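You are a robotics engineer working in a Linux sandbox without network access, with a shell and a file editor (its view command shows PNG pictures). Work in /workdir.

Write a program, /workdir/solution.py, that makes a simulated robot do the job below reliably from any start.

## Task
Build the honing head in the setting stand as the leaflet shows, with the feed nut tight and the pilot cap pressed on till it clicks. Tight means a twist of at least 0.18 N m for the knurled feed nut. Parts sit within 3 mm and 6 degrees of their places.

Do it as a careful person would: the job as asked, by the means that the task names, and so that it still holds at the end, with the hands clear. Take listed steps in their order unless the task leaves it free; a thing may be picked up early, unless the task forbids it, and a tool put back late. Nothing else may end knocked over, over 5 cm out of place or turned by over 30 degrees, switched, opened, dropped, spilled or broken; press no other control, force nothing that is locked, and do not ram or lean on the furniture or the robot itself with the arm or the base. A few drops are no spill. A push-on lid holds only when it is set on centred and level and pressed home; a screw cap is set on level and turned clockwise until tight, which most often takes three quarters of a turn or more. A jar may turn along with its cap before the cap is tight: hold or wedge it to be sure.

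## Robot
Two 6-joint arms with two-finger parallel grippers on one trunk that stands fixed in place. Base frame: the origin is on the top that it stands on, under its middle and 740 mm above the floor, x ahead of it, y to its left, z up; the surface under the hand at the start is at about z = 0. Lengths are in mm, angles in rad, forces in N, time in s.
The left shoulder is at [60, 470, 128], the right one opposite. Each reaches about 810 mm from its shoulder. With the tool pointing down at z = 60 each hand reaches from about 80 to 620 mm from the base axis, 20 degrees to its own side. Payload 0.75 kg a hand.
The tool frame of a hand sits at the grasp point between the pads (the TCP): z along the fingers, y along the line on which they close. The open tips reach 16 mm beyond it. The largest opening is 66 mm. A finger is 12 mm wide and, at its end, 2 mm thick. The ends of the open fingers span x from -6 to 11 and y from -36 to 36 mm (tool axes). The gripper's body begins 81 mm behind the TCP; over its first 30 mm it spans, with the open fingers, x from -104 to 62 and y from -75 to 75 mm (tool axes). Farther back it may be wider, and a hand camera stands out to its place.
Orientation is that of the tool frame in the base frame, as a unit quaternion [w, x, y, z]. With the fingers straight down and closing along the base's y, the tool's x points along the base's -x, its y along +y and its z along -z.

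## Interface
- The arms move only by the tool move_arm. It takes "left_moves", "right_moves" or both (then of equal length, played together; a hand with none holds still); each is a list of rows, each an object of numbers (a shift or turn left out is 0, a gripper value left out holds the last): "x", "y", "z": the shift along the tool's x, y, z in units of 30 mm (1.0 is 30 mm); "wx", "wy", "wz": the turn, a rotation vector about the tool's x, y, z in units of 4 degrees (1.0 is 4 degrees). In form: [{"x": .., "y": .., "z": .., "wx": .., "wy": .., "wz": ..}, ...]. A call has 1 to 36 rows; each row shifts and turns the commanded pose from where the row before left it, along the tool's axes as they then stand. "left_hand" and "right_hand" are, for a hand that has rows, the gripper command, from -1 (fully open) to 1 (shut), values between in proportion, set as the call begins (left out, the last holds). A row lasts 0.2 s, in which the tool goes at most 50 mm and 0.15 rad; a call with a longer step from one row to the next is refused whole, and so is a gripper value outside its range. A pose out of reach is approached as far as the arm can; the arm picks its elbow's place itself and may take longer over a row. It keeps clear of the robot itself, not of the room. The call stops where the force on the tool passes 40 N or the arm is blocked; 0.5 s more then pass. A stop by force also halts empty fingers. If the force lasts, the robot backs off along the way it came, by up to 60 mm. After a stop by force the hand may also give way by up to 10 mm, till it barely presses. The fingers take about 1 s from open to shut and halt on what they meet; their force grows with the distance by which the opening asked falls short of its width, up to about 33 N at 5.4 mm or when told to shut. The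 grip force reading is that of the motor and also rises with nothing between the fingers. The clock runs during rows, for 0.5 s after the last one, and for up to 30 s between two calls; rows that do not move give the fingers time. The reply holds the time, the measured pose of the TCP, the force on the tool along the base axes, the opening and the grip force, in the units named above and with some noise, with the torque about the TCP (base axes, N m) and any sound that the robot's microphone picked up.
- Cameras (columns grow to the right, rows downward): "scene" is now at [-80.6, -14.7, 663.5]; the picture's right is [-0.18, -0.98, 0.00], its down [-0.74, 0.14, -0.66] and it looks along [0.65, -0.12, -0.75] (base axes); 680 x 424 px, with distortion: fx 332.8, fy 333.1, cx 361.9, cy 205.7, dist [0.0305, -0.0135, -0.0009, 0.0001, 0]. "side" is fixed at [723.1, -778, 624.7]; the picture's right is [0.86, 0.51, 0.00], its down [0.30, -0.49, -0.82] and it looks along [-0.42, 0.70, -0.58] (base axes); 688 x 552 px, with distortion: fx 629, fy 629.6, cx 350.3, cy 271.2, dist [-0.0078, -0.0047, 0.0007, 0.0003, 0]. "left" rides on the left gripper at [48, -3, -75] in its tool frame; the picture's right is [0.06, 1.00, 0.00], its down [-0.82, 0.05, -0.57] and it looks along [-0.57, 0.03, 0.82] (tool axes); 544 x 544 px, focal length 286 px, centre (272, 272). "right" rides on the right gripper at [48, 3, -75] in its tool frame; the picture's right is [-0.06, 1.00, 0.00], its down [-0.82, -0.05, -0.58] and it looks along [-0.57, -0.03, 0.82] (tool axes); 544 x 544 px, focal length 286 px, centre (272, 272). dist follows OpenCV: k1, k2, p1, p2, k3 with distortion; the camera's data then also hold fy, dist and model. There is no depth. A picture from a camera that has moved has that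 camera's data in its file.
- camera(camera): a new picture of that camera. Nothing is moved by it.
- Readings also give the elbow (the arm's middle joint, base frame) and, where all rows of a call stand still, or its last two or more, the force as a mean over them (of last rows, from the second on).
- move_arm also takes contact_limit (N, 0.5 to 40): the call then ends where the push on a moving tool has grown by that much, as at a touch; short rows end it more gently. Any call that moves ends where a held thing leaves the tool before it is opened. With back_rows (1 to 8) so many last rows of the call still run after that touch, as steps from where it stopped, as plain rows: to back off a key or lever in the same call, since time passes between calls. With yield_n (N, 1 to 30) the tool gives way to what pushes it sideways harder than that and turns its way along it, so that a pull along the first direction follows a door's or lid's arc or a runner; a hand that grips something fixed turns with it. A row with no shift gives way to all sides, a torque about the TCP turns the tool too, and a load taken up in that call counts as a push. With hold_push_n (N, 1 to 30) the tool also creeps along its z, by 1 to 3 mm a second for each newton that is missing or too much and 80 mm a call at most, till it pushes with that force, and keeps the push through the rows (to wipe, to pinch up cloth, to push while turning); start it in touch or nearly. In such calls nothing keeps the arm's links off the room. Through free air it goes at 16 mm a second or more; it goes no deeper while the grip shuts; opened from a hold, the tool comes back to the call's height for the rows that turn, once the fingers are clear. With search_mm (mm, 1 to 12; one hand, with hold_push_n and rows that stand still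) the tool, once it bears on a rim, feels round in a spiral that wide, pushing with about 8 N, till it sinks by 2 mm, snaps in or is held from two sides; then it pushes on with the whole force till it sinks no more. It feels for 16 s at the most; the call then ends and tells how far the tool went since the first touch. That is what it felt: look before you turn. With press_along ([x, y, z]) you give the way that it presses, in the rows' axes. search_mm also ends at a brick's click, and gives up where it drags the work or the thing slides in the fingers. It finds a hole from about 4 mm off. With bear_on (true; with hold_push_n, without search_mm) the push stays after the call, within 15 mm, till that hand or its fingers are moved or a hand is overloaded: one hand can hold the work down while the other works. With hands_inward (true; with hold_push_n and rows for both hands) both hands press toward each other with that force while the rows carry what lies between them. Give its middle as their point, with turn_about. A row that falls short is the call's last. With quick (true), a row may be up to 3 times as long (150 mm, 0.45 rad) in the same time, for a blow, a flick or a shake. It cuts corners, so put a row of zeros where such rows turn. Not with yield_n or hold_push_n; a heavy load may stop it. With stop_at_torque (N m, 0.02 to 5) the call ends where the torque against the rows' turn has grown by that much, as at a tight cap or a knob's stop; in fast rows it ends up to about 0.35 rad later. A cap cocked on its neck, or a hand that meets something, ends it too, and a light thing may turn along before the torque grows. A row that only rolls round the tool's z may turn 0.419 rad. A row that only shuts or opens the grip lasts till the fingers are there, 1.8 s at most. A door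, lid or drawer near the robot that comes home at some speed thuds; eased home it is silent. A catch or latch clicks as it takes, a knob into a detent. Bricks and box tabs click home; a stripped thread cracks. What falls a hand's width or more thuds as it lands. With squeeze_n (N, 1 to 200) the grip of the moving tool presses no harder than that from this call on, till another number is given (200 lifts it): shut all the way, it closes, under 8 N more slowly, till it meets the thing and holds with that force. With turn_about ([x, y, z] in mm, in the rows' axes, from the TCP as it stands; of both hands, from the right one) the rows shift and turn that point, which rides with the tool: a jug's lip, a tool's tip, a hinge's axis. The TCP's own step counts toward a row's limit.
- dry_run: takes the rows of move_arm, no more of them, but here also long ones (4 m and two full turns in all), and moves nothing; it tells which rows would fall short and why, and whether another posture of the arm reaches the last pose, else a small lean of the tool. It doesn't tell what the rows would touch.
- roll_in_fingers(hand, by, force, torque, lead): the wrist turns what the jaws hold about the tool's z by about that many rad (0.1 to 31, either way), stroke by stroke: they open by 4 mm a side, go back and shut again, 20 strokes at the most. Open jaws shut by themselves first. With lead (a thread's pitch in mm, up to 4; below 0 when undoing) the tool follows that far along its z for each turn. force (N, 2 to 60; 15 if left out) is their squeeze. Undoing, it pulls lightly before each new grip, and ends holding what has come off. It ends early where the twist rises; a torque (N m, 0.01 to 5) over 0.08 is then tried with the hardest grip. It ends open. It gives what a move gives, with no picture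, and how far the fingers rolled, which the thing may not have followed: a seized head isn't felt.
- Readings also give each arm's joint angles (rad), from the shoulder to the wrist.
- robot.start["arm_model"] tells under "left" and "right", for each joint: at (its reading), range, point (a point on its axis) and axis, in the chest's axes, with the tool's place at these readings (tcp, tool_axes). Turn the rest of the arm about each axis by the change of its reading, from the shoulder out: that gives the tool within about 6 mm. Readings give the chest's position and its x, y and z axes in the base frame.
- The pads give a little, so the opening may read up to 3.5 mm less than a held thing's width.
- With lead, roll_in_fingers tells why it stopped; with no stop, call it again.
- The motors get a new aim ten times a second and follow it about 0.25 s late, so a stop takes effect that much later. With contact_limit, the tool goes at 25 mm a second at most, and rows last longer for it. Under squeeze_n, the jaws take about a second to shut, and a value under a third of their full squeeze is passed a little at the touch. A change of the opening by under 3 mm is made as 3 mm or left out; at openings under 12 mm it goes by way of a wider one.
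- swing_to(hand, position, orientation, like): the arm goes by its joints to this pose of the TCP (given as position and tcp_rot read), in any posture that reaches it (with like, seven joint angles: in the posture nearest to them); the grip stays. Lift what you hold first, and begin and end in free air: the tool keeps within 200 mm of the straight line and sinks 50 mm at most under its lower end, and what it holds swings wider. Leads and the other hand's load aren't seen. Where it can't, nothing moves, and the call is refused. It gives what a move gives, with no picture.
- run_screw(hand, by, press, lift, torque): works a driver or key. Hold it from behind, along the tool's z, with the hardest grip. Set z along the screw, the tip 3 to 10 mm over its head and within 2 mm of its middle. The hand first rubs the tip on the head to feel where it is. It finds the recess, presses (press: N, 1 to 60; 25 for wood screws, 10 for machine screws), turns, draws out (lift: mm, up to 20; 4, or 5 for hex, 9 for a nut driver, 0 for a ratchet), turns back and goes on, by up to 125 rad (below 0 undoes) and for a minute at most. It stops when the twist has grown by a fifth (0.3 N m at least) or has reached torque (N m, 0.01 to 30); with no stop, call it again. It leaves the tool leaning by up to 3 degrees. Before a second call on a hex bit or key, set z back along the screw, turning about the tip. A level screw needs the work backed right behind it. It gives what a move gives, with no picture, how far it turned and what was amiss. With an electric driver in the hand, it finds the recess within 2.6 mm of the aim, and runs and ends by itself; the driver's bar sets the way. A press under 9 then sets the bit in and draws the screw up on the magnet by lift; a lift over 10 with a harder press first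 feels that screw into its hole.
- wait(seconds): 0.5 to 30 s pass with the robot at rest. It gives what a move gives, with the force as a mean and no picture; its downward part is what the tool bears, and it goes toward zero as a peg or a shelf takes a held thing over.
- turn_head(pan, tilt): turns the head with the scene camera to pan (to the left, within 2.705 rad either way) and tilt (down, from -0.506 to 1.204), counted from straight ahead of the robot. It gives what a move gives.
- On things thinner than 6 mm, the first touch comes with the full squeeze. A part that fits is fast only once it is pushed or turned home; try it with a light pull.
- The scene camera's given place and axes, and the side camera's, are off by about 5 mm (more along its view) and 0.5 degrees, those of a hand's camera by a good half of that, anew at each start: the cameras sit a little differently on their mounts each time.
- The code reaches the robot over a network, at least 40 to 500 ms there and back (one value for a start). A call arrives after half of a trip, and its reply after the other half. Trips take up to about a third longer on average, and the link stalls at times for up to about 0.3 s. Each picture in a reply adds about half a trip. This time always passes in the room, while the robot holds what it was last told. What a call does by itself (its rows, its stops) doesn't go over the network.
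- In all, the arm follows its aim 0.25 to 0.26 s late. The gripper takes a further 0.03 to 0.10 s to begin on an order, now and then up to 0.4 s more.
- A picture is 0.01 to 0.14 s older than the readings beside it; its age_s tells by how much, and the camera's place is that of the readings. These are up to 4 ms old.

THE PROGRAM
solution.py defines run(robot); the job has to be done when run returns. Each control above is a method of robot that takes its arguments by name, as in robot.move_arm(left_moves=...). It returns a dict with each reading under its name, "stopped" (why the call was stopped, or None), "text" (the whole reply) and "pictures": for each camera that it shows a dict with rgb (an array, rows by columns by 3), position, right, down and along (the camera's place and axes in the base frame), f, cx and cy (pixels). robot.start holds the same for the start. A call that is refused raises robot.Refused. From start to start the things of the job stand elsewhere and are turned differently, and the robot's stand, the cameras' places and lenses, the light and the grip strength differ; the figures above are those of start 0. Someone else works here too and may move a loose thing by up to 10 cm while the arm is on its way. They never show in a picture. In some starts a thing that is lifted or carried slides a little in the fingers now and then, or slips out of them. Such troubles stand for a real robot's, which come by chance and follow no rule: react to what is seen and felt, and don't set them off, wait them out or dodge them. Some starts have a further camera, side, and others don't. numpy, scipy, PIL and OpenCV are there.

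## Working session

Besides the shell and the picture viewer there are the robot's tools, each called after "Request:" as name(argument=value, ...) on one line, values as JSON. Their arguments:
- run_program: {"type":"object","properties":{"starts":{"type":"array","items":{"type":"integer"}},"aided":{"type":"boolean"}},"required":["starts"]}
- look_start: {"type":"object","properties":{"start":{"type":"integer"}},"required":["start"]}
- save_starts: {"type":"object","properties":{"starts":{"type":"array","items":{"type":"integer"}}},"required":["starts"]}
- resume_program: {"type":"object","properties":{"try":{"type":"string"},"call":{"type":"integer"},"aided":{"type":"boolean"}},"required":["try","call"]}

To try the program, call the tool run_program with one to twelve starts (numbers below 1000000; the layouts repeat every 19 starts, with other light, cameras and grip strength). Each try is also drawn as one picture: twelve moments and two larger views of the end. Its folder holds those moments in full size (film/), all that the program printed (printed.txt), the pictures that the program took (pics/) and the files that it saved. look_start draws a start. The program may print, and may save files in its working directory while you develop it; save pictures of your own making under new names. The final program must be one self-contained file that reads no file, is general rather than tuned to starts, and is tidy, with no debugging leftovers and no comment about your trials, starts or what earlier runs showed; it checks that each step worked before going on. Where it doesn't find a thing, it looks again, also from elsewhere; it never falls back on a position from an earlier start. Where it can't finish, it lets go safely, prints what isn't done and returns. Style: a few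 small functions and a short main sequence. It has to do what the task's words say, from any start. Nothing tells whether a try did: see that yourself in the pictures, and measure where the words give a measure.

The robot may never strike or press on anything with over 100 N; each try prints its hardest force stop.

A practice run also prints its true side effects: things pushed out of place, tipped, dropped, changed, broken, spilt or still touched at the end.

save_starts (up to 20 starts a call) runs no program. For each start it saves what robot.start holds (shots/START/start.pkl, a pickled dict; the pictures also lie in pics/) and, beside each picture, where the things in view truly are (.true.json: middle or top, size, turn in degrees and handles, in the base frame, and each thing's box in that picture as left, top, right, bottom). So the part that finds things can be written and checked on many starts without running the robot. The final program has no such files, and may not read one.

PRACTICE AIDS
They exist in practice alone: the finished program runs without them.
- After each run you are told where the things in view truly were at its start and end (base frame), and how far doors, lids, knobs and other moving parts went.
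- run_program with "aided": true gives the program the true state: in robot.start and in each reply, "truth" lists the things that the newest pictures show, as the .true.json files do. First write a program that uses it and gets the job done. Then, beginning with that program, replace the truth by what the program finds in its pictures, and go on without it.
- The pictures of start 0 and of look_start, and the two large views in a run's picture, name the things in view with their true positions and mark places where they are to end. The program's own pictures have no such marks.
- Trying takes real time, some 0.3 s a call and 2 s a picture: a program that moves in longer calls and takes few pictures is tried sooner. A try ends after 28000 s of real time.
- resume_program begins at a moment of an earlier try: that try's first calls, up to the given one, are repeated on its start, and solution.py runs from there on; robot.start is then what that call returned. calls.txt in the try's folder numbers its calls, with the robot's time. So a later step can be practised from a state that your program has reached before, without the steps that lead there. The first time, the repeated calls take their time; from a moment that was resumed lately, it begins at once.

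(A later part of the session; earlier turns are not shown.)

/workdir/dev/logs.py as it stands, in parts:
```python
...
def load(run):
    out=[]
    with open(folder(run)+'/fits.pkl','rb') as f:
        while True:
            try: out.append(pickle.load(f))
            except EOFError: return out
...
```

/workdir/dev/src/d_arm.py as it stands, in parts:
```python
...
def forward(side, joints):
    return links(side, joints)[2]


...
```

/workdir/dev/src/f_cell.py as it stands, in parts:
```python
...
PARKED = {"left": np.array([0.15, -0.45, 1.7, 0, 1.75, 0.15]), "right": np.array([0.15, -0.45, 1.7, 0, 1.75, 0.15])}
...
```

```bash
cd /workdir/dev; cat src/e_calib.py src/f_cell.py src/g_plan.py
```

```text
# ---------------------------------------------------------------- calibration

class Calibration:
    """A Kalman filter over both arms' joint offsets and camera mounts and the fixtures' places."""

    ARM_DOUBT = np.r_[np.array([0.6, 0.8, 0.8, 2.5, 2.5, 2.5]) * DEG, 0.5, 0.5, 0.8, np.array([0.25, 0.25, 0.25]) * DEG]
    FIXTURE_DOUBT = np.array([12, 12, 0.5, 0.1 * DEG, 0.1 * DEG, 2 * DEG])
    PICTURE_DOUBT = spread(0.5, 0.5, 0.5, 0.15, 0.15, 0.15)

    def __init__(self, arms, fixtures):
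        self.arms, self.fixtures = arms, fixtures
        self.mounts = [arm.mount for arm in arms]
        self.places = [fixture.pose for fixture in fixtures]
        self.cov = np.diag(np.square(np.r_[np.tile(self.ARM_DOUBT, len(arms)), np.tile(self.FIXTURE_DOUBT, len(fixtures))]))
        self.state = np.zeros(len(self.cov))

    def arm_part(self, arm):
        return 12 * self.arms.index(arm) + np.arange(12)

    def fixture_part(self, fixture):
        return 12 * len(self.arms) + 6 * self.fixtures.index(fixture) + np.arange(6)

    def camera(self, arm, joints, values):
        return forward(arm.side, joints + values[:6]) @ self.mounts[self.arms.index(arm)] @ twist(values[6:12])

    def place(self, view, arm):
        """Gives the view its camera's best known pose and the doubt in it."""
        part = self.arm_part(arm)
        slopes = slopes_of(lambda values: self.camera(arm, view.joints, values), self.state[part])
        view.doubt = slopes @ self.cov[np.ix_(part, part)] @ slopes.T + self.PICTURE_DOUBT
        view.pose = self.camera(arm, view.joints, self.state[part])
        view.tool = view.blockers[0].pose = view.pose @ inv(arm.mount)

    def sight(self, arm, view, fixture, others, least_score=0.42):
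        """Fits the fixture in the view and learns from it. Tells whether it was seen."""
        part = np.r_[self.arm_part(arm), self.fixture_part(fixture)]

        def seen(values):
            return inv(self.camera(arm, view.joints, values)) @ self.places[self.fixtures.index(fixture)] @ twist(values[12:])

        slopes = slopes_of(seen, self.state[part])
        noise = carry_over(self.PICTURE_DOUBT, seen(self.state[part]))
        expected = slopes @ self.cov[np.ix_(part, part)] @ slopes.T + noise
        fit = locate(view, fixture, 3 * expected, others, samples=24)
        if fit.score < least_score or fit.count < 80:
            return False
        noise = noise + np.linalg.inv(fit.info + np.linalg.inv(100 * expected))
        odd = surprise(fit.pose, fixture.pose, expected + noise)
        say("   sight", fixture.kind, float(odd))  #DBG
        if odd > 60:
            return False
        measured, state = inv(view.pose) @ fit.pose, self.state
        for _ in range(3):
            slopes = np.zeros((6, len(state)))
            slopes[:, part] = slopes_of(seen, state[part])
            gain = self.cov @ slopes.T @ np.linalg.inv(slopes @ self.cov @ slopes.T + noise * max(1, odd / 12))
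            state = self.state + gain @ (untwist(inv(seen(state[part])) @ measured) + slopes @ (state - self.state))
        self.state, self.cov = state, self.cov - gain @ slopes @ self.cov
        self.cov = (self.cov + self.cov.T) / 2
        for each, mount in zip(self.arms, self.mounts):
            each.offsets, each.mount = state[self.arm_part(each)[:6]], mount @ twist(state[self.arm_part(each)[6:]])
        for each, place in zip(self.fixtures, self.places):
            each.pose = place @ twist(state[self.fixture_part(each)])
        self.place(view, arm)
        return True


# ---------------------------------------------------------------- the work place

PARKED = {"left": np.array([0.15, -0.45, 1.7, 0, 1.75, 0.15]), "right": np.array([0.15, -0.45, 1.7, 0, 1.75, 0.15])}
UPWARD = np.array([0, -1, 0, 0, 1, 0])


def pointing(azimuth, tilt):
    """The tool's turn for fingers that point down and lean by `tilt` towards the azimuth."""
    return spin(azimuth) @ pitch(np.pi - tilt)


class Cell:
    """The arms, the things round them, and moves that keep clear of those things."""

    def __init__(self, robot):
        self.robot = robot
        self.arms = [Arm(robot, side) for side in SIDES]
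        self.things = {"robot": Thing("robot", np.eye(4))}
        self.calibration = None

    def others(self, *things):
        """Everything that stands somewhere, but these."""
        held = [arm.held[0] for arm in self.arms if arm.held]
        return [thing for thing in self.things.values() if thing not in things and thing not in held]

    def gap(self, arm, joints, opening, ignore=(), load=None, within=30):
        """How far the arm at these joints, with its load (a thing and its pose in the tool), keeps from everything."""
        elbow, wrist, tool = links(arm.side, joints + arm.offsets)
        points, radii = hand_balls(round(opening))
        points = np.vstack([apply(tool, points), np.linspace(elbow[:3, 3], wrist[:3, 3], 8)])
        radii = np.r_[radii, [42] * 8]
        if load:
            ignore, carried = (*ignore, load[0]), apply(tool @ load[1], load[0].shape.corners)
            points, radii = np.vstack([points, carried]), np.r_[radii, np.zeros(len(carried))]
        least = min(within, (points[:, 2] - radii).min())
        for thing in self.others(*ignore):
            least = thing.shape.gap(apply(inv(thing.pose), points), radii, least)
        return least

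    def route_is_clear(self, arm, waypoints, margin):
        """Whether the way keeps the margin; close to its ends it may be as tight as they are."""
        def gap(joints):
            return self.gap(arm, joints, arm.opening, load=arm.held)

        tips = np.array([forward(arm.side, joints)[:3, 3] for joints in waypoints])
        needed = np.minimum(gap(waypoints[0]) + 0.2 * norm(tips - tips[0]), gap(waypoints[-1]) + 0.2 * norm(tips - tips[-1]))
        return all(gap(waypoints[index]) >= min(margin, needed[index] - 1) for index in RANDOM.permutation(len(tips)))

    def travel(self, arm, goal, margin=22):
        """Takes the arm to these joint readings on a way that is clear."""
        for other in self.arms:
            if other is not arm and norm(other.joints - PARKED[other.side]) > 0.1 and goal is not PARKED[arm.side]:
                self.travel(other, PARKED[other.side])
        start = arm.joints
        detours = [[]] + [[start + a * UPWARD, goal + b * UPWARD]
                          for a, b in sorted(itertools.product((0, 0.15, 0.3, 0.5), repeat=2), key=sum)[1:]]
        detours += [[via + 0.3 * UPWARD + RANDOM.normal(0, 0.3, 6) for via in (start, goal)] for _ in range(60)]
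        for vias in detours:
            corners = [start, *(np.clip(via, LOWEST, HIGHEST) for via in vias), goal]
            waypoints = np.vstack([start] + [arm.joint_steps(a, b) for a, b in zip(corners, corners[1:])])
            if self.route_is_clear(arm, waypoints, margin):
                say("   travel", arm.side, len(waypoints), len(vias), goal)  #DBG
                if arm.follow([*waypoints[1:], goal]):
                    raise Failed("the %s arm was stopped on its way" % arm.side)
                return
        raise Failed("no clear way for the %s arm" % arm.side)

    def look(self, arm):
        view = arm.look()
        self.calibration.place(view, arm)
        if arm.held:
            view.blockers.append(arm.held[0].at(view.tool @ arm.held[1]))
        return view

    def sight(self, arm, view, name):
        return self.calibration.sight(arm, view, self.things[name], self.others(self.things[name]))

    def viewpoints(self, arm, target, distances, margin=25):
        """Joint readings from which the hand's camera looks at the target."""
        options = itertools.product(np.arange(0, 360, 30) * DEG, np.array([-20, 0, 25, 45]) * DEG, distances)
        found = (arm.joints_for(shift(*target) @ pointing(azimuth, tilt) @ shift(10, 0, -distance), 0.1)
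                 for azimuth, tilt, distance in options)
        return [joints for joints in found if joints is not None and abs(joints[3]) < 1.2 and abs(joints[5]) < 2
                and self.gap(arm, joints, FULL_OPENING, within=margin) >= margin]

    def calibrate(self, arm, names):
        """Looks at these fixtures one after the other, each time in a posture unlike the earlier ones."""
        used = []
        for name in names:
            options = self.viewpoints(arm, self.things[name].pose[:3, 3] + (0, 0, 25), (130, 180))
            for _ in range(min(4, len(options))):
                joints = max(options, key=lambda each: min([norm((each - old) * (2, 2, 2, 1.5, 1.5, 0.7)) for old in used] + [1.6])
                             - 0.25 * np.abs(each - arm.joints).max() - 0.1 * abs(each[5]))
                used.append(joints)
                self.travel(arm, joints, 28)
                if self.sight(arm, self.look(arm), name):
                    break
            else:
                raise Failed("the %s hand cannot make out the %s" % (arm.side, name))


# ---------------------------------------------------------------- choosing grasps

TIP = np.array([3.0, 0, 16])
EVERY_15 = np.arange(0, 360, 15) * DEG
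QUARTERS = np.arange(4) * np.pi / 2
BACK_OFF = 45


class Grasp:
    """The tool's pose in a part's frame, the part's width between the fingers, and how much is lost by choosing it."""

    def __init__(self, point, azimuth, tilt, depth, width, cost):
        self.tool = shift(*point) @ pointing(azimuth, tilt * DEG) @ shift(*(depth * np.eye(3)[2] - TIP))
        self.width, self.cost = width, cost


def round_grasps(height, depth, width, tilts=(0, 12, 25, 40, 55, -15, -30, -45), azimuths=EVERY_15):
    """Grasps across the axis at this height, with the finger tips `depth` beyond it."""
    return [Grasp((0, 0, height), azimuth, tilt, depth, width, abs(tilt) / 25 + (tilt < 0)) for azimuth in azimuths for tilt in tilts]


def stone_grasps():
    grasps = []
    for tilt in (45, 38, 52, 30, 20, 0, -30, -45):
        cost = abs(tilt - 45) / 30
        grasps += [Grasp((-4.3, 0, 56), azimuth, tilt, 6, 11.8, cost) for azimuth in QUARTERS[::2]]
        grasps += [Grasp((-2.83, 0, 57.5), azimuth, tilt, 2, 5.9, cost + 1) for azimuth in QUARTERS[1::2]]
    return grasps


GRASPS = {"body": round_grasps(77, 6, 42, azimuths=QUARTERS),
          "stone": stone_grasps(),
          "cone": round_grasps(45, 6, 16.8),
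          "cup": round_grasps(10, 5, 45),
          "spring": round_grasps(12, 5, 16),
          "washer": round_grasps(4.5, 3.5, 26),
          "nut": round_grasps(9, 5, 32),
          "cap": round_grasps(9, 5, 18)}


def strain(joints):
    """A cost for postures that are close to a joint's limit or far from the wrist's middle."""
    room = np.minimum(joints - LOWEST, HIGHEST - joints)
    return 4 * np.maximum(0.25 - room, 0).sum() + 0.2 * abs(joints[3]) + 0.15 * abs(joints[5])


def rate(cell, arm, stages, ignore, ceiling=np.inf):
    """The cost of taking these (tool pose, opening) stages; infinite if one is out of reach or touches something."""
    postures = [arm.joints_for(tool, 0.02) for tool, _ in stages]
    if any(joints is None for joints in postures) or np.abs(np.diff(postures, axis=0)).max() > 1.2:
        return np.inf
    cost, gap = max(map(strain, postures)), 12
    for joints, (_, opening) in zip(postures, stages):
        if cost + 6 / gap - 0.5 >= ceiling:
            return np.inf
        gap = cell.gap(arm, joints, opening, ignore, within=gap)
        if gap < 0.5:
            return np.inf
    return cost + 6 / gap - 0.5


def wide_for(grasp):
    return min(grasp.width + 14, FULL_OPENING)


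def pick_stages(tool, grasp):
    return [(tool @ shift(z=-back), wide_for(grasp)) for back in (0, 15, 30, BACK_OFF)] + [(shift(z=50) @ tool, grasp.width)]


def place_stages(tool, width, heights):
    """The hand at the heights over a part's place that it passes, and on its way back after letting go."""
    return [(shift(z=height) @ tool, width) for height in heights] + \
        [(shift(z=heights[-1]) @ tool @ shift(z=-back), width + 4) for back in (0, 15, BACK_OFF)]


def best_place(cell, arm, part, grasp_tool, width, job):
    """The cheapest of the job's goals for a part that is held like this, with its cost."""
    best = (np.inf, None)
    for goal in job.goals:
        cost = rate(cell, arm, place_stages(goal @ grasp_tool, width, job.heights), [part], best[0])
        if cost < best[0]:
            best = (cost, goal)
    return best


def best_grasp(cell, parts, job):
    """The arm, the part and the grasp that serve best both to pick the part up and to set it in its place."""
    best, place_costs = (np.inf,), {}
    for grasp, arm, part in itertools.product(sorted(GRASPS[parts[0].kind], key=lambda each: each.cost), cell.arms, parts):
        tool = part.pose @ grasp.tool
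        cost = grasp.cost + 6 * abs(tool[2, 1]) + 3 * max(tool[2, 2] + 0.55, 0)
        if cost >= best[0]:
            continue
        cost += rate(cell, arm, pick_stages(tool, grasp), [part], best[0] - cost)
        if cost < best[0]:
            key = (arm, grasp if part.kind == "stone" else tuple(grasp.tool[2].round(3)))
            if key not in place_costs:
                place_costs[key] = best_place(cell, arm, part, grasp.tool, grasp.width, job)[0]
            if cost + place_costs[key] < best[0]:
                best = (cost + place_costs[key], arm, part, grasp)
    if len(best) == 1:
        raise Failed("no grasp fits the " + parts[0].kind)
    say("   grasp", best[1].side, best[2].kind, best[2].pose[:3, 3], float(best[0]), (best[2].pose @ best[3].tool)[:3, 2], best[3].width)  #DBG
    return best[1:]


class Job:
    """The poses that a part may end at, and the heights over them from hovering down to letting go."""

    def __init__(self, goals, heights):
        self.goals, self.heights = goals, heights
```

```bash
cd /workdir/dev; cat dbg.py truthcell.py x1.py build.py env.py logs.py
```

```text
import pickle, time, os
np.set_printoptions(precision=2, suppress=True, linewidth=170)
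DBG = dict(out=None, n=0, robot=None, live=False, time=0)
def say(*a):
    if DBG['live']: print(*['%.2f' % x if isinstance(x, float) else x for x in a], file=DBG['out'], flush=True)
    elif DBG.get('echo'): print(*['%.2f' % x if isinstance(x, float) else x for x in a])
def dump(x):
    if DBG['live']:
        with open('fits.pkl', 'ab') as f: pickle.dump(x, f)
def keep_picture(view, picture, cam):
    DBG['n'] += 1; view.id = DBG['n']
    if DBG['live']:
        meta = {k: v for k, v in picture.items() if k != 'rgb'}
        dump(('pic', view.id, cam, meta, cv2.imencode('.png', picture['rgb'])[1], view.pose, getattr(view, 'joints', None), getattr(view, 'tool', None), DBG['robot'].opening(cam)))
def pack(t): return (t.kind, t.pose)
def record(view, thing, cov, others, guesses, fit):
    dump(('fit', getattr(view, 'id', 0), pack(thing), cov, [pack(o) for o in others], guesses, fit.pose, fit.info, fit.score, fit.count, view.pose))
    d = untwist(inv(thing.pose) @ fit.pose)
    say('   fit', '#%d' % getattr(view, 'id', 0), thing.kind, float(fit.score), fit.count, d[:3], d[3:] / DEG)
class Spy:
    STD = ('time', 'left_', 'right_', 'chest', 'head', 'left joints', 'right joints')
    def __init__(s, robot):
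        s.r = robot; s.start = robot.start; s.Refused = robot.Refused; s.last = robot.start; s.n = 0
        DBG.update(out=open('log.txt', 'w'), live=True, robot=s)
    def opening(s, cam): return s.last.get(cam + '_opening')
    def __getattr__(s, name):
        def call(**kw):
            r = getattr(s.r, name)(**kw); s.n += 1
            if 'left_position' in r:
                s.last = r
                dump(('call', s.n, name, kw, {k: v for k, v in r.items() if k not in ('pictures', 'truth')}))
                x = ' | '.join(l for l in r['text'].split('\n') if not l.startswith(s.STD))
                if x: say('   >>', s.n, name, x[:400])
            if r.get('truth'): s.truth = r['truth']
            return r
        return call
def stamp(*a):
    r = DBG['robot']
    if r: say('==', *a, '| call', r.n, 't', r.last['time'], 'cpu', time.process_time())

NAMES = {'body': 'body', 'cone': 'cone', 'cup': 'cup', 'spring': 'spring', 'washer': 'washer', 'nut': 'nut', 'cap': 'cap', 'leaflet': 'leaflet'}
def true_pose(t, kind):
    H = SHAPES[kind].corners[:, 2].max()
    return shift(*t['centre']) @ spin((t['yaw'] + (90 if kind == 'leaflet' else 0)) * DEG) @ shift(z=-H / 2)
def fill_from_truth(cell, truth, scene):
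    T = cell.things; st = sorted([t for t in truth if 'stone' in t['name']], key=lambda t: t['centre'][1])
    rack = np.mean([t['centre'] for t in st], 0) * [1, 1, 0]
    T['rack'] = Thing('rack', shift(*rack))
    for i, t in enumerate(st): T['stone %d' % i] = Thing('stone', true_pose(t, 'stone'))
    for k in NAMES:
        for t in truth:
            if k in t['name']: T[k] = Thing(k, true_pose(t, k))
    v = View(scene); im = cv2.GaussianBlur(v.image, (0, 0), 1); im = im / np.median(im[150:330, 200:480], (0, 1))
    n, lab, stats, cen = cv2.connectedComponentsWithStats(((im[..., 1] > 1.25 * im[..., 0]) & (im[..., 1] > 0.15)).astype(np.uint8))
    u = cen[1 + stats[1:, 4].argmax()]; ray = v.pose[:3, :3] @ np.r_[(u - v.centre) / v.focal, 1]; p = v.pose[:3, 3] + ray * (14 - v.pose[2, 3]) / ray[2]
    T['stand'] = Thing('stand', shift(rack[0] + 32, round(p[1] / 50) * 50, 0))
    T['holder'] = Thing('holder', shift(rack[0] + 110, 100, 0))
    T['strip'] = Thing('strip', shift(rack[0] + 110, T['washer'].pose[1, 3] + 60 if T['washer'].pose[2, 3] > 17 else round((T['washer'].pose[1, 3] - 10) / 50) * 50 + 10, 0))

def in_hand(cell, arm, cov):
    part, T = arm.held
    view = cell.look(arm); view.blockers.pop()
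    fit = locate(view, part.at(view.tool @ T), cov, cell.others())
    new = inv(view.tool) @ fit.pose
    d = untwist(new @ inv(T)); say('   inhand', float(fit.score), d[:3], d[3:] / DEG)
    if fit.score > 0.25: arm.held = (part, new)
    return view
def hand_cov(T, k=1): return carry_over(spread(1.5*k, 0.6, 1.5*k, 1.5, 3*k, 1.5), inv(shift(*TIP)) @ T)
def pick(cell, parts, job):
    arm, part, grasp = best_grasp(cell, parts, job)
    arm.grip(wide_for(grasp))
    cell.travel(arm, arm.joints_for(part.pose @ grasp.tool @ shift(z=-BACK_OFF)))
    view = cell.look(arm)
    if part.kind == 'stone': cell.sight(arm, view, 'rack'); part.pose[:2, 3] = min((apply(cell.things['rack'].pose, (0, y, 6)) for y in POCKETS), key=lambda p: norm(p - part.pose[:3, 3]))[:2]
    cov = (spread(1, 1, 0.3, 1, 1, 2) if part.kind == 'stone' else spread(5, 5, 0.3, 0.2, 0.2, 3)) + carry_over(view.doubt, inv(view.pose) @ part.pose)
    fit = locate(view, part, cov, cell.others(part))
    if part.kind not in ('stone', 'body'): fit.pose[:3, :3] = part.pose[:3, :3]
    part.pose = fit.pose
    tool = part.pose @ grasp.tool
    arm.line(tool @ shift(z=-18)); arm.settle(tool @ shift(z=-18), 1.5)
    arm.line(tool, 9); arm.settle(tool, 0.8)
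    cell.look(arm)
    arm.grip(0)
    arm.held = (part, inv(arm.pose) @ part.pose)
    in_hand(cell, arm, hand_cov(arm.held[1]))
    arm.line(shift(z=55) @ arm.pose, 12)
    in_hand(cell, arm, hand_cov(arm.held[1]))
    return arm, part, grasp
def see_body(cell, arm, view, k=1):
    body = cell.things['body']
    cov = spread(0.5*k, 0.5*k, 0.5, 0.5*k, 0.5*k, 1*k) + carry_over(view.doubt, inv(view.pose) @ body.pose)
    fit = locate(view, body, cov, cell.others(body))
    d = untwist(inv(cell.things['stand'].pose) @ fit.pose); say('   body in stand', d[:3], d[3:] / DEG)
    return fit
def truth(cell, name):
    say('   TRUTH', [(t['centre'], t['yaw'], t['tilt']) for t in cell.robot.truth if name in t['name']])
def lower(cell, arm, goal, heights, step=3):
    for z in heights:
        arm.line(shift(z=z) @ goal @ inv(arm.held[1]), step)
        d = untwist(inv(goal) @ arm.pose @ arm.held[1])
        say('   lower', z, d[:3], d[3:] / DEG, arm.reply[arm.side + '_ft_force'])
        if d[2] > z + 5: return False
    return True
def let_go(cell, arm, width):
    part, T = arm.held; part.pose = arm.pose @ T
    arm.grip(width + 5); arm.held = None
    arm.line(arm.pose @ shift(z=-BACK_OFF), 12)
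def run(robot):
    robot = Spy(robot); cell = Cell(robot); T = cell.things
    fill_from_truth(cell, robot.start['truth'], robot.start['pictures']['scene'])
    left, right = cell.arms
    for arm in cell.arms: arm.calibrate_camera()
    cell.calibration = Calibration(cell.arms, [T['stand'], T['rack']])
    cell.calibrate(right, ['stand'] * 3); stamp('right done')
    cell.calibrate(left, ['stand', 'rack', 'rack']); stamp('left done')
    seat = T['stand'].pose @ shift(z=14)
    job = Job([seat @ spin(a) for a in QUARTERS], (45, 20, 0))
    arm, body, grasp = pick(cell, [T['body']], job); stamp('body picked'); truth(cell, 'body')
    goal = best_place(cell, arm, body, inv(arm.held[1]), 42, job)[1]
    cell.travel(arm, arm.joints_for(shift(z=45) @ goal @ inv(arm.held[1])))
    view = in_hand(cell, arm, hand_cov(arm.held[1])); view.blockers.append(body.at(view.tool @ arm.held[1])); cell.sight(arm, view, 'stand')
    goal = min((T['stand'].pose @ shift(z=14) @ spin(a) for a in QUARTERS), key=lambda g: norm(untwist(inv(g) @ goal)))
    arm.line(shift(z=30) @ goal @ inv(arm.held[1]), 8); arm.settle(shift(z=30) @ goal @ inv(arm.held[1]), 0.5, arm.held[1][:3, 3])
    in_hand(cell, arm, hand_cov(arm.held[1])); truth(cell, 'body')
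    lower(cell, arm, goal, (25, 20, 12, 4, -1, -3), 4)
    in_hand(cell, arm, hand_cov(arm.held[1])); truth(cell, 'body')
    let_go(cell, arm, 48); body.pose = goal
    view = cell.look(arm); cell.sight(arm, view, 'stand'); body.pose = see_body(cell, arm, view).pose; truth(cell, 'body'); stamp('body placed')
    stones = [T['stone %d' % i] for i in range(4)]; slots = list(QUARTERS)
    while stones:
        job = Job([body.pose @ spin(a) @ shift(17.6, 0, 32.5) for a in slots], (66, 45, 25, 12))
        arm, stone, grasp = pick(cell, stones, job); stamp('stone picked'); stones.remove(stone)
        goal = best_place(cell, arm, stone, grasp.tool, grasp.width, job)[1]
        a = slots.pop([g is goal for g in job.goals].index(True))
        cell.travel(arm, arm.joints_for(shift(z=68) @ goal @ inv(arm.held[1])))
        for z in (58, 56):
            view = in_hand(cell, arm, hand_cov(arm.held[1], 0.3)); view.blockers.append(stone.at(view.tool @ arm.held[1])); cell.sight(arm, view, 'stand')
            goal = see_body(cell, arm, view).pose @ spin(a) @ shift(17.6, 0, 32.5)
            arm.settle(shift(z=z) @ goal @ inv(arm.held[1]), 0.3, arm.held[1][:3, 3], 8)
        cell.look(arm); stamp('over slot')
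        ok = lower(cell, arm, goal, (53, 50, 47, 44, 35, 25, 12))
        in_hand(cell, arm, hand_cov(arm.held[1])); truth(cell, 'stone')
        if not ok: return
        let_go(cell, arm, grasp.width); stone.pose = goal
        view = cell.look(arm); see_body(cell, arm, view); truth(cell, 'stone'); truth(cell, 'body'); stamp('stone placed')
import sys,glob,re,os
D=os.path.dirname(os.path.abspath(__file__))
def source(debug=True):
    s=''.join(open(f).read() for f in sorted(glob.glob(D+'/src/*.py')))
    if debug: return s+open(D+'/dbg.py').read()
    return ''.join(l for l in s.splitlines(True) if '#DBG' not in l).rstrip()+'\n'
if __name__=='__main__':
    a=sys.argv[1:] 
    s=source(False) if a==['final'] else source()+''.join(open(D+'/'+f).read() for f in a)
    compile(s,'solution.py','exec'); open(D+'/../solution.py','w').write(s); print(len(s.splitlines()),'lines')
import build
exec(compile(build.source(),'sol','exec'))
from env import *
import glob,sys
def folder(run):
    a,b=run.split('_'); return f'/workdir/runs/{int(a):03d}_start{b}'
def load(run):
    out=[]
    with open(folder(run)+'/fits.pkl','rb') as f:
        while True:
            try: out.append(pickle.load(f))
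            except EOFError: return out
def view_of(L,i):
    e=[x for x in L if x[0]=='pic' and x[1]==i][0]; pic=dict(e[3]); pic['rgb']=cv2.imdecode(e[4],1); v=View(pic); v.pose=e[5]; v.id=i; v.joints=e[6]; v.tool=e[7]; v.opening=e[8]; v.cam=e[2]; v.pic=pic
    return v
def sheet(ims,cols=None,out='/workdir/pics/m1.png'):
    H=max(i.shape[0] for i in ims);W=max(i.shape[1] for i in ims); cols=cols or min(len(ims),max(1,1700//W))
    ims=[cv2.copyMakeBorder(i,0,H-i.shape[0],0,W-i.shape[1],0) for i in ims]
    while len(ims)%cols: ims.append(ims[0]*0)
    cv2.imwrite(out,np.vstack([np.hstack(ims[i:i+cols]) for i in range(0,len(ims),cols)]))
def overlay(v,things,others=(),size=420,box=None,gamma=0.7,label='',dots=True):
    us=[v.project(v.visible(t,[o for o in list(things)+list(others) if o is not t])[0],t.pose) for t in things]
    if box is None:
        u=np.vstack([v.project(t.shape.corners,t.pose) for t in things]) if things else np.array([[0,0],v.size])
        lo=np.clip(u.min(0)-12,0,v.size-20).astype(int); hi=np.clip(u.max(0)+12,lo+20,v.size).astype(int)
    else: lo,hi=np.array(box[:2]),np.array(box[2:])
    sc=size/(hi-lo).max()
    im=(255*(np.clip(v.image[lo[1]:hi[1],lo[0]:hi[0],::-1],0,255)/255)**gamma).astype(np.uint8)
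    im=cv2.resize(im,None,fx=sc,fy=sc,interpolation=cv2.INTER_CUBIC if sc>1 else cv2.INTER_AREA)
    for uu,col in zip(us*dots,[(0,255,0),(0,0,255),(255,0,255),(255,255,0)]*9):
        for p in (uu-lo+0.5)*sc-0.5: cv2.circle(im,(int(p[0]*16),int(p[1]*16)),10,col,-1,cv2.LINE_AA,4)
    cv2.putText(im,label,(3,14),0,0.5,(0,255,255),1,cv2.LINE_AA); return im
def thing_of(p,v): return Thing(p[0],p[1],fingers_shape(round(v.opening,1)) if p[0]=='fingers' else None)
if __name__=='__main__':
    # logs.py RUN size item... ; item = 12 (whole picture), 12:stone (fit crop), 12:stone- (no dots), 12@x0,y0,x1,y1
    L=load(sys.argv[1]); size=int(sys.argv[2]); ims=[]
    for a in sys.argv[3:]:
        box=None
        if '@' in a: a,box=a.split('@'); box=list(map(int,box.split(',')))
        dots=not a.endswith('-'); a=a.rstrip('-'); i,_,kind=a.partition(':'); v=view_of(L,int(i))
        F=[x for x in L if x[0]=='fit' and x[1]==int(i) and x[2][0]==kind]
        if F:
            f=F[-1]; v.pose=f[10]
            if v.tool is not None and kind!='fingers': v.blockers=[Thing('fingers',v.tool,fingers_shape(round(v.opening,1)))]
            ims.append(overlay(v,[thing_of((kind,f[6]),v)],[thing_of(o,v) for o in f[4]],size,box,label='%s %.2f'%(a,f[8]),dots=dots))
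        else: ims.append(overlay(v,[],size=size,box=box,label=a,gamma=0.8))
    sheet(ims)
```

```bash
cd /workdir; ls runs pics | head -80; cat layouts.txt | head -60; cat shots/0/pics/*scene.true.json | head -c 3000
```

```text
pics:
m1.png
m2.png

runs:
002_start2
003_start7
004_start18
005_start6
005_start7
006_start6
007_start0
007_start12
008_start0
009_start12
009_start16
009_start18
009_start8
--- 0 ['scene', 'right', 'left', 'side'] [342.0, 86.3, 221.8] [322.7, -143.8, 263.8] [-0.183, 0.846] [-0.0, -0.2, 127.9] (424, 680, 3) 332.8 [-80.6 -14.7 663.5] (544, 544, 3) 285.7
    expander cone [523.0, -49.0, 25.0] [17.0, 17.0, 50.0] -18.0 0
    feed spring [207.0, -298.0, 9.0] [16.0, 16.0, 18.0] 45.0 0
    head body [505.0, 241.0, 78.0] [42.0, 42.0, 156.0] 127.0 0
    honing stone [340.0, 65.0, 37.0] [12.0, 12.0, 62.0] 180.0 0
    honing stone [340.0, 115.0, 37.0] [12.0, 12.0, 62.0] 180.0 0
    honing stone [340.0, 165.0, 37.0] [12.0, 12.0, 62.0] 180.0 0
    honing stone [340.0, 215.0, 37.0] [12.0, 12.0, 62.0] 180.0 0
    knurled feed nut [275.0, -502.0, 7.0] [32.0, 32.0, 14.0] 81.0 0
    leaflet [688.0, -166.0, 133.0] [420.0, 193.0, 265.0] -96.0 0
    pilot cap [533.0, -90.0, 9.0] [18.0, 18.0, 18.0] 147.0 0
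    retaining cup [201.0, -192.0, 8.0] [45.0, 45.0, 16.0] 164.0 0
    thrust washer [450.0, -400.0, 21.0] [26.0, 26.0, 6.0] -90.0 0
--- 1 ['scene', 'right', 'left', 'side'] [396.6, 468.6, 276.7] [324.0, -416.2, 282.9] [-0.236, 0.937] [0.1, -0.0, 128.0] (424, 680, 3) 312.1 [-86.6 -17.6 656.4] (544, 544, 3) 285.7
    expander cone [235.0, -248.0, 25.0] [17.0, 17.0, 50.0] 168.0 0
    feed spring [443.0, -166.0, 9.0] [16.0, 16.0, 18.0] -167.0 0
    head body [193.0, 107.0, 78.0] [42.0, 42.0, 156.0] 30.0 0
    honing stone [240.0, 65.0, 37.0] [12.0, 12.0, 62.0] 180.0 0
    honing stone [240.0, 115.0, 37.0] [12.0, 12.0, 62.0] 180.0 0
    honing stone [240.0, 165.0, 37.0] [12.0, 12.0, 62.0] 180.0 0
    honing stone [240.0, 215.0, 37.0] [12.0, 12.0, 62.0] 180.0 0
    knurled feed nut [380.0, -31.0, 7.0] [32.0, 32.0, 14.0] 164.0 0
    pilot cap [308.0, -214.0, 9.0] [18.0, 18.0, 18.0] -18.0 0
    retaining cup [203.0, -517.0, 8.0] [45.0, 45.0, 16.0] -85.0 0
    thrust washer [350.0, -400.0, 21.0] [26.0, 26.0, 6.0] -90.0 0
--- 2 ['scene', 'right', 'left', 'side'] [349.3, 45.0, 220.8] [347.4, -231.8, 223.1] [-0.148, 1.065] [0.1, -0.2, 128.0] (424, 680, 3) 316.4 [-93.5 -10.  647.4] (544, 544, 3) 285.7
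    expander cone [78.0, -70.0, 25.0] [17.0, 17.0, 50.0] -31.0 0
    feed spring [225.0, -166.0, 9.0] [16.0, 16.0, 18.0] 53.0 0
    head body [126.0, 300.0, 78.0] [42.0, 42.0, 156.0] -11.0 0
    honing stone [190.0, 115.0, 37.0] [12.0, 12.0, 62.0] 180.0 0
    honing stone [190.0, 165.0, 37.0] [12.0, 12.0, 62.0] 180.0 0
    honing stone [190.0, 215.0, 37.0] [12.0, 12.0, 62.0] 180.0 0
    honing stone [190.0, 265.0, 37.0] [12.0, 12.0, 62.0] 180.0 0
    knurled feed nut [357.0, -282.0, 7.0] [32.0, 32.0, 14.0] -20.0 0
    leaflet [528.0, -55.0, 133.0] [420.0, 193.0, 265.0] -85.0 0
    pilot cap [4.0, -237.0, 9.0] [18.0, 18.0, 18.0] 8.0 0
    retaining cup [188.0, -344.0, 8.0] [45.0, 45.0, 16.0] -163.0 0
    thrust washer [300.0, -350.0, 21.0] [26.0, 26.0, 6.0] -90.0 0
--- 3 ['scene', 'right', 'left', 'side'] [394.0, 469.2, 201.9] [342.6, -453.2, 313.0] [-0.36, 1.066] [-0.0, -0.1, 128.1] (424, 680, 3) 352.7 [-97.2 -23.7 647.2] (544, 544, 3) 285.7
    expander cone [198.0, -90.0, 25.0] [17.0, 17.0, 50.0] 9.0 0
    feed spring [185.0, -411.0, 9.0] [16.0, 16.0, 18.0] 163.0 0
    head body [315.0, 79.0, 78.0] [42.0, 42.0, 156.0] -14.0 0
    honing stone [240.0, 15.0, 37.0] [12.0, 12.0, 62.0] -180.0 0
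    honing stone [240.0, 65.0, 37.0] [12.0, 12.0, 62.0] -180.0 0
    honing stone [240.0, 115.0, 37.0] [12.0, 12.0, 62.0] -180.0 0
    honing stone [240.0, 165.0, 37.0] [12.0, 12.0, 62.0] -180.0 0
    knurled feed nut [192.0, -148.0, 7.0] [32.0, 32.0, 14.0] 176.0 0
    leaflet [554.0, -248.0, 133.0] [420.0, 193.0, 265.0] -91.0 0
    pilot cap [285.0, -461.0, 9.0] [18.0, 18.0, 18.0] 17.0 0
    retaining cup [309.0, -52.0, 8.0] [45.0, 45.0, 16.0] 174.0 0
    thrust washer [350.0, -450.0, 21.0] [26.0, 26.0, 6.0] -90.0 0
--- 4 ['scene', 'right', 'left', 'side'] [337.8, 104.9, 247.8] [395.3, -469.0, 240.9] [-0.304, 1.201] [0.1, 0.0, 128.0] (424, 680, 3) 279.5 [-105.4  -17.1  638.8] (544, 544, 3) 285.7
    expander cone [49.0, -351.0, 25.0] [17.0, 17.0, 50.0] -1.0 0
    feed spring [161.0, -79.0, 9.0] [16.0, 16.0, 18.0] 65.0 0
    head body [96.0, -14.0, 78.0] [42.0, 42.0, 156.0] -129.0 0
    honing stone [190.0, 115.0, 37.0] [12.0, 12.0, 62.0] 180.0 0
    honing stone [190.0, 165.0, 37.0] [12.0, 12.0, 62.0] 180.0 0
    honing stone [190.0, 215.0, 37.0] [12.0, 12.0, 62.0] 180.0 0
    honing stone [190.0, 265.0, 37.0] [12.0, 12.0, 62.0] 180.0 0
    knurled feed nut [233.0, -373.0, 7.0] [32.0, 32.0, 14.0] 135.0 0
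{"time_s": 0.0, "things": [{"name": "head body", "centre": [505.0, 241.0, 78.0], "size": [42.0, 42.0, 156.0], "yaw": 127.0, "tilt": 0, "foot_top_z": [0.0, 156.0], "box": [195, 178, 225, 227]}, {"name": "honing stone", "centre": [340.0, 215.0, 37.0], "size": [12.0, 12.0, 62.0], "yaw": 180.0, "tilt": 0, "foot_top_z": [6.0, 68.0], "box": [212, 260, 224, 276]}, {"name": "honing stone", "centre": [340.0, 165.0, 37.0], "size": [12.0, 12.0, 62.0], "yaw": 180.0, "tilt": 0, "foot_top_z": [6.0, 68.0], "box": [237, 257, 248, 273]}, {"name": "honing stone", "centre": [340.0, 115.0, 37.0], "size": [12.0, 12.0, 62.0], "yaw": 180.0, "tilt": 0, "foot_top_z": [6.0, 68.0], "box": [261, 252, 271, 268]}, {"name": "honing stone", "centre": [340.0, 65.0, 37.0], "size": [12.0, 12.0, 62.0], "yaw": 180.0, "tilt": 0, "foot_top_z": [6.0, 68.0], "box": [285, 249, 294, 265]}, {"name": "expander cone", "centre": [523.0, -49.0, 25.0], "size": [17.0, 17.0, 50.0], "yaw": -18.0, "tilt": 0, "foot_top_z": [0.0, 50.0], "box": [327, 188, 335, 205]}, {"name": "retaining cup", "centre": [201.0, -192.0, 8.0], "size": [45.0, 45.0, 16.0], "yaw": 164.0, "tilt": 0, "foot_top_z": [0.0, 16.0], "box": [408, 291, 431, 314]}, {"name": "feed spring", "centre": [207.0, -298.0, 9.0], "size": [16.0, 16.0, 18.0], "yaw": 45.0, "tilt": 0, "foot_top_z": [0.0, 18.0], "box": [462, 286, 470, 296]}, {"name": "thrust washer", "centre": [450.0, -400.0, 21.0], "size": [26.0, 26.0, 6.0], "yaw": -90.0, "tilt": 0, "foot_top_z": [18.0, 24.0], "box": [463, 195, 474, 203]}, {"name": "knurled feed nut", "centre": [275.0, -502.0, 7.0], "size": [32.0, 32.0, 14.0], "yaw": 81.0, "tilt": 0, "foot_top_z": [0.0, 14.0], "box": [529, 243, 546, 258]}, {"name": "pilot cap", "centre": [533.0, -90.0, 9.0], "size": [18.0, 18.0, 18.0], "yaw": 147.0, "tilt":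 0, "foot_top_z": [0.0, 18.0], "box": [343, 192, 350, 200]}, {"name": "leaflet", "centre": [688.0, -166.0, 133.0], "size": [420.0, 193.0, 265.0], "yaw": -96.0, "tilt": 0, "foot_top_z": [0.0, 265.0], "box": [279, 63, 440, 184]}]}
```

View /workdir/start0/pics/000_scene.png

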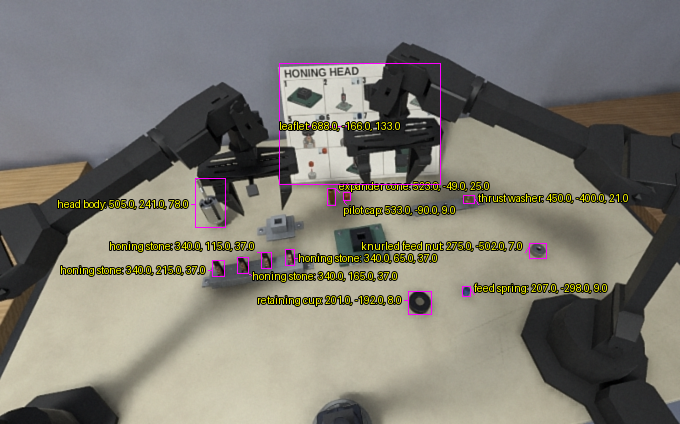

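```bash
cd /workdir; grep -v "drift" runs/009_start16/log.txt | sed -n 20,110p | cut -c1-220
```

```text
   travel left 8 0 [ 0.95 -0.65  2.35  0.06  1.03 -0.14]
   fit #7 rack 0.66 314 [ 5.79 -1.34 -0.13] [-0.31 -0.79 -0.43]
   sight rack 1.75
   travel left 5 0 [ 0.85 -0.81  2.82  0.4   0.39 -0.53]
   fit #8 rack 0.63 299 [ 1.54  0.04 -1.47] [-0.16 -0.66  0.09]
   sight rack 3.66
== left done | call 16 t 28.70 cpu 2.45
   grasp left body [433.  20.   0.] 0.66 [ 0.19 -0.08 -0.98] 42
   grip 56 56.20 0.10
   travel left 14 0 [ 0.92  0.7   0.84 -0.09  1.43  0.49]
   fit #9 body 0.46 496 [ 3.41 -5.34 -1.51] [0.08 0.2  0.57]
   settle 5 [ 0.73  1.46 -0.56] [ 0.29  0.22 -0.15]
   settle 5 [-1.62 -0.33  1.89] [ 0.03 -0.09 -0.09]
   grip 0 41.00 26.10
   fit #11 body 0.46 494 [-0.76 -0.96 -0.38] [-0.23 -0.49 -0.26]
   inhand 0.46 [-0.5  -1.54  0.52] [-0.43 -0.23  0.36]
   fit #12 body 0.59 486 [-0.52 -0.81 -0.13] [-0.54  0.33 -0.2 ]
   inhand 0.59 [0.06 0.   0.13] [ 0.37 -0.53  0.13]
== body picked | call 38 t 53.80 cpu 3.11
   TRUTH [([432.0, 19.0, 123.0], 67.0, 1)]
   travel left 14 2 [ 1.15  0.63  0.9   0.1   1.44 -0.45]
   fit #13 body 0.62 484 [-0.03  0.41  0.33] [ 0.06 -0.02  0.02]
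   inhand 0.62 [ 0.25 -0.05 -0.38] [-0.02  0.06 -0.01]
   fit #13 stand 0.69 269 [-0.47  0.43  0.83] [-0.05  0.32  0.06]
   sight stand 1.13
   settle 5 [ 0.31  0.72 -0.02] [ 0.04  0.12 -0.03]
   fit #14 body 0.60 487 [ 0.06 -0.05 -0.03] [ 0.02 -0.01  0.07]
   inhand 0.60 [-0.07  0.05  0.04] [-0.02  0.01 -0.07]
   TRUTH [([271.0, -51.0, 124.0], 0.0, 0)]
   lower 25 [ 1.52 -2.32 26.98] [-0.41 -0.31  0.12] [2.7, -3.6, -3.0]
   lower 20 [-0.01 -0.63 19.36] [-0.12 -0.04 -0.01] [2.2, -4.4, -3.6]
   lower 12 [-0.1   0.81  4.81] [0.38 0.07 0.07] [0.9, -2.2, -1.8]
   lower 4 [-0.12  1.48  0.8 ] [ 0.39  0.1  -0.03] [5.1, -10.8, -5.8]
   lower -1 [-0.11  1.46  0.89] [ 0.38  0.1  -0.03] [-0.1, -1.7, -5.2]
   lower -3 [-0.03 -0.87  0.56] [-0.52  0.1   0.05] [3.3, -10.5, 1.2]
   fit #15 body 0.60 449 [-0.41  1.33 -0.02] [ 0.81  0.29 -0.01]
   inhand 0.60 [0.06 0.04 0.01] [ 0.28  0.81 -0.05]
   TRUTH [([270.0, -50.0, 94.0], 0.0, 0)]
   grip 53 53.00 0.10
   fit #16 stand 0.71 281 [-0.13  0.31 -0.4 ] [-0.04  0.24  0.05]
   sight stand 0.59
   fit #16 body 0.59 464 [-0.18  0.55  0.24] [0.21 0.01 0.05]
   body in stand [-0.06  0.48 14.24] [0.21 0.01 0.02]
   TRUTH [([270.0, -50.0, 94.0], 0.0, 0)]
== body placed | call 58 t 76.80 cpu 4.15
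   grasp left stone [240. 115.   6.] 1.53 [ 0.71  0.   -0.71] 11.80
   grip 25.80 26.10 0.00
   travel left 20 2 [ 1.55  0.16  2.02 -0.87  1.16  1.98]
   fit #17 rack 0.62 263 [ 2.5  -1.2  -0.91] [-0.49 -0.58  0.02]
   sight rack 5.34
   fit #17 stone 0.70 228 [-0.18 -0.05 -0.18] [ 0.05 -0.04  0.38]
   settle 1 [ 0.74  0.66 -0.77] [-0.04  0.09  0.03]
   settle 2 [ 0.13 -0.37 -0.66] [ 0.21  0.08 -0.06]
   grip 0 10.90 25.70
   fit #19 stone 0.60 196 [0.17 1.09 0.59] [ 0.12 -0.22  0.19]
   inhand 0.60 [-0.48 -0.96 -0.35] [-0.05  0.22 -0.22]
   fit #20 stone 0.65 312 [ 0.07 -0.06 -0.15] [-0.1  -0.24 -0.47]
   inhand 0.65 [-0.04 -0.06  0.25] [0.26 0.24 0.4 ]
== stone picked | call 71 t 94.70 cpu 5.19
   travel left 21 2 [ 1.03  0.24  1.61  0.63  0.69 -0.92]
   fit #21 stone 0.56 312 [ 0.48  0.15 -0.07] [ 0.13 -0.42  0.43]
   inhand 0.56 [ 0.05 -0.01  0.05] [-0.22  0.41 -0.39]
   fit #21 stand 0.70 68 [ 0.12 -0.39  0.12] [-0.05 -0.01  0.01]
   fit #21 body 0.70 277 [ 0.28 -0.22  0.58] [ 0.05 -0.21 -0.1 ]
   body in stand [-0.05  0.33 14.76] [ 0.26 -0.18  0.05]
   settle 7 [-0.28  2.75 -2.95] [ 0.04  0.44 -0.24]
   fit #22 stone 0.59 311 [ 0.11  0.13 -0.04] [ 0.13 -0.1   0.33]
   inhand 0.59 [0.02 0.01 0.03] [-0.15  0.1  -0.32]
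   fit #22 stand 0.70 85 [-0.04 -0.55  0.26] [-0.07 -0.    0.02]
   sight stand 0.22
   fit #22 body 0.70 309 [ 0.17 -0.17  0.46] [ 0.15 -0.16 -0.09]
   body in stand [-0.16  0.39 14.62] [ 0.37 -0.14  0.06]
   settle 7 [ 1.11 -0.8   1.34] [-0.05 -0.16  0.34]
== over slot | call 91 t 117.70 cpu 5.98
   lower 53 [ 1.55 -0.65 52.44] [-0.29  0.01  0.  ] [0.0, 1.3, 2.4]
   lower 50 [ 1.15 -0.83 52.44] [-0.36 -0.04  0.12] [-3.1, 6.6, 2.0]
   lower 47 [-0.98  0.37 44.82] [ 0.24 -0.19 -0.29] [-1.6, 2.2, 0.1]
   lower 44 [-0.63 -0.48 44.02] [ 0.19 -0.14  0.06] [4.5, -8.1, -2.0]
   lower 35 [-0.19  0.03 38.4 ] [0.18 0.48 0.34] [0.0, -2.2, 3.9]
   lower 25 [-0.09 -0.51 25.34] [-0.33  0.09  0.1 ] [0.4, -1.2, 2.2]
   lower 12 [-0.07 -0.43 11.9 ] [-0.3   0.07  0.06] [0.6, -2.0, 2.9]
   fit #24 stone 0.49 173 [3.75 0.84 0.58] [ 0.81 -2.53 -0.17]
   inhand 0.49 [ 0.17  0.08 -0.99] [ 0.69  2.53 -0.48]
   TRUTH [([240.0, 265.0, 37.0], -180.0, 0), ([240.0, 215.0, 37.0], -180.0, 0), ([240.0, 165.0, 37.0], -180.0, 0), ([270.0, -31.0, 90.0], 89.0, 1)]
   grip 16.80 16.80 0.30
   fit #25 body 0.62 394 [0.03 0.37 0.34] [ 0.14 -0.09 -0.16]
   body in stand [-0.31  0.94 14.51] [ 0.36 -0.06 -0.01]
   TRUTH [([240.0, 265.0, 37.0], -180.0, 0), ([240.0, 215.0, 37.0], -180.0, 0), ([240.0, 165.0, 37.0], -180.0, 0), ([270.0, -32.0, 79.0], 91.0, 0)]
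   TRUTH [([270.0, -50.0, 94.0], 0.0, 0)]
== stone placed | call 102 t 131.70 cpu 6.32
   grasp left stone [240. 165.   6.] 1.91 [-0.71 -0.   -0.71] 11.80
```

```bash
cd /workdir; cat runs/009_start12/log.txt | cut -c1-420 | tail -12; ls runs/009_start12 runs/009_start12/film; tail -5 runs/009_start12/calls.txt | cut -c1-300
```

```text
   drift [ 0.03 -0.17  0.01]
   fit #1 fingers 0.85 192 [-3.98  0.85 -1.06] [-0.02 -0.19  0.12]
mount left 0.85 [-0.71 -3.59 -1.45  0.19  0.07 -0.1 ]
   drift [-0.06 -0.54 -0.01]
   fit #2 fingers 0.86 192 [-4.04 -1.56  1.02] [-0.01  0.01 -0.05]
mount right 0.86 [ 1.36 -2.8  -3.21 -0.01 -0.03  0.03]
   travel left 17 0 [ 0.15 -0.45  1.7   0.    1.75  0.15]
   >> 3 move_arm stops so far: 1 | stopped in row 17 (left hand): the arm was blocked; the commanded pose is now the measured one
   stopped: stopped in row 17 (left hand): the arm was blocked; the commanded pose is now the measured one
runs/009_start12:
calls.txt
film
film.png
fits.pkl
log.txt
pics
printed.txt
solution.py

runs/009_start12/film:
00_0s.png
01_0s.png
02_0s.png
03_6s.png
04_6s.png
05_6s.png
06_6s.png
07_6s.png
08_6s.png
09_7s.png
10_7s.png
11_7s.png
1 0.3 s camera
2 1.1 s camera
3 6.5 s move_arm
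```

```bash
cd /workdir/dev; cat > q1.py <<'E'
from logs import *
import pickle
L=load('9_12')
c=[x for x in L if x[0]=='call']
for x in c:
    print(x[1],x[2],{k:(len(v) if isinstance(v,list) else v) for k,v in x[3].items()}); print(x[4]['text'])
s=pickle.load(open('/workdir/shots/12/start.pkl','rb')); print(s['text'][:900])
rows=c[-1][3]['left_moves']
for r in rows: print({k:round(v,2) for k,v in r.items()})
print(forward('left',PARKED['left']))
E
OMP_NUM_THREADS=1 python3 q1.py
```

```text
3 move_arm {'left_moves': 17}
time: 6.5
left_position: [426.4, 145.5, 319.7]
left_tcp_rot: [0.051, -0.004, 0.997, -0.05]
left_ft_force: [-3.7, 3.3, -5.8]
left_torque: [0.03, 0.08, -0.01]
left_opening: 66.1
left_grasp_force: 0.0
left_joint angles: [0.721, 0.754, 0.0, 0.031, 0.01, 2.213, 0.733]
left_elbow: [247.1, 305.9, 305.9]
right_position: [304.2, -351.3, 317.6]
right_tcp_rot: [-0.007, 0.0, 1.0, -0.004]
right_ft_force: [1.0, -0.5, 0.4]
right_torque: [0.01, 0.08, 0.04]
right_opening: 66.1
right_grasp_force: 0.0
right_joint angles: [0.454, -0.239, 0.0, 1.527, -0.002, 1.871, 0.452]
right_elbow: [48.2, -476.1, 433.9]
left joints allow a turn about the tool's z of: [0.0, 0.0]
chest position: [0.1, -0.0, 127.9]
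chest axes: [[1.0, 0.0, 0.0], [0.0, 1.0, 0.0], [0.0, 0.0, 1.0]]
head pan, tilt: [0.175, 1.075]
stops so far: 1
stopped in row 17 (left hand): the arm was blocked; the commanded pose is now the measured one
time: 0.0
left_position: [288.7, -7.1, 209.6]
left_tcp_rot: [-0.008, 0.004, 1.0, 0.016]
left_ft_force: [-1.1, 0.6, -1.5]
left_torque: [0.02, 0.0, 0.02]
left_opening: 66.1
left_grasp_force: 0.1
left_joint angles: [1.124, 0.915, 0.0, 0.148, 0.002, 2.114, 1.115]
left_elbow: [177.9, 223.0, 263.9]
right_position: [303.9, -350.8, 317.7]
right_tcp_rot: [-0.008, 0.0, 1.0, -0.004]
right_ft_force: [-0.4, -0.5, -0.3]
right_torque: [-0.03, -0.03, 0.01]
right_opening: 66.1
right_grasp_force: 0.0
right_joint angles: [0.454, -0.239, 0.0, 1.527, 0.002, 1.873, 0.452]
right_elbow: [48.2, -476.1, 433.9]
chest position: [0.1, -0.0, 127.9]
chest axes: [[1.0, 0.0004, 0.0], [-0.0004, 1.0, 0.0], [0.0, 0.0, 1.0]]
head pan, tilt: [0.175, 1.075]
{'x': -0.84, 'y': 0.85, 'z': -0.8, 'wx': 0.27, 'wy': -0.11, 'wz': -0.02}
{'x': -0.69, 'y': 0.86, 'z': -0.61, 'wx': 0.14, 'wy': -0.08, 'wz': -0.01}
{'x': -0.59, 'y': 0.93, 'z': -0.57, 'wx': 0.13, 'wy': -0.09, 'wz': -0.01}
{'x': -0.48, 'y': 0.99, 'z': -0.53, 'wx': 0.12, 'wy': -0.11, 'wz': -0.01}
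{'x': -0.37, 'y': 1.03, 'z': -0.48, 'wx': 0.11, 'wy': -0.12, 'wz': -0.01}
{'x': -0.25, 'y': 1.06, 'z': -0.43, 'wx': 0.09, 'wy': -0.14, 'wz': -0.01}
{'x': -0.13, 'y': 1.07, 'z': -0.38, 'wx': 0.08, 'wy': -0.15, 'wz': -0.01}
{'x': -0.01, 'y': 1.07, 'z': -0.32, 'wx': 0.06, 'wy': -0.16, 'wz': -0.01}
{'x': 0.1, 'y': 1.05, 'z': -0.26, 'wx': 0.04, 'wy': -0.17, 'wz': -0.01}
{'x': 0.21, 'y': 1.02, 'z': -0.2, 'wx': 0.02, 'wy': -0.17, 'wz': -0.01}
{'x': 0.31, 'y': 0.98, 'z': -0.14, 'wx': 0.0, 'wy': -0.18, 'wz': -0.0}
{'x': 0.4, 'y': 0.92, 'z': -0.08, 'wx': -0.02, 'wy': -0.18, 'wz': -0.0}
{'x': 0.49, 'y': 0.86, 'z': -0.01, 'wx': -0.04, 'wy': -0.18, 'wz': -0.0}
{'x': 0.56, 'y': 0.79, 'z': 0.05, 'wx': -0.06, 'wy': -0.18, 'wz': -0.0}
{'x': 0.62, 'y': 0.71, 'z': 0.12, 'wx': -0.08, 'wy': -0.18, 'wz': 0.0}
{'x': 0.67, 'y': 0.63, 'z': 0.18, 'wx': -0.1, 'wy': -0.18, 'wz': 0.0}
{'x': 0.0, 'y': 0.0, 'z': 0.0, 'wx': 0.0, 'wy': 0.0, 'wz': 0.0}
[[ -0.99   0.     0.14 293.36]
 [ -0.     1.    -0.02 434.73]
 [ -0.14  -0.02  -0.99 320.93]
 [  0.     0.     0.     1.  ]]
```

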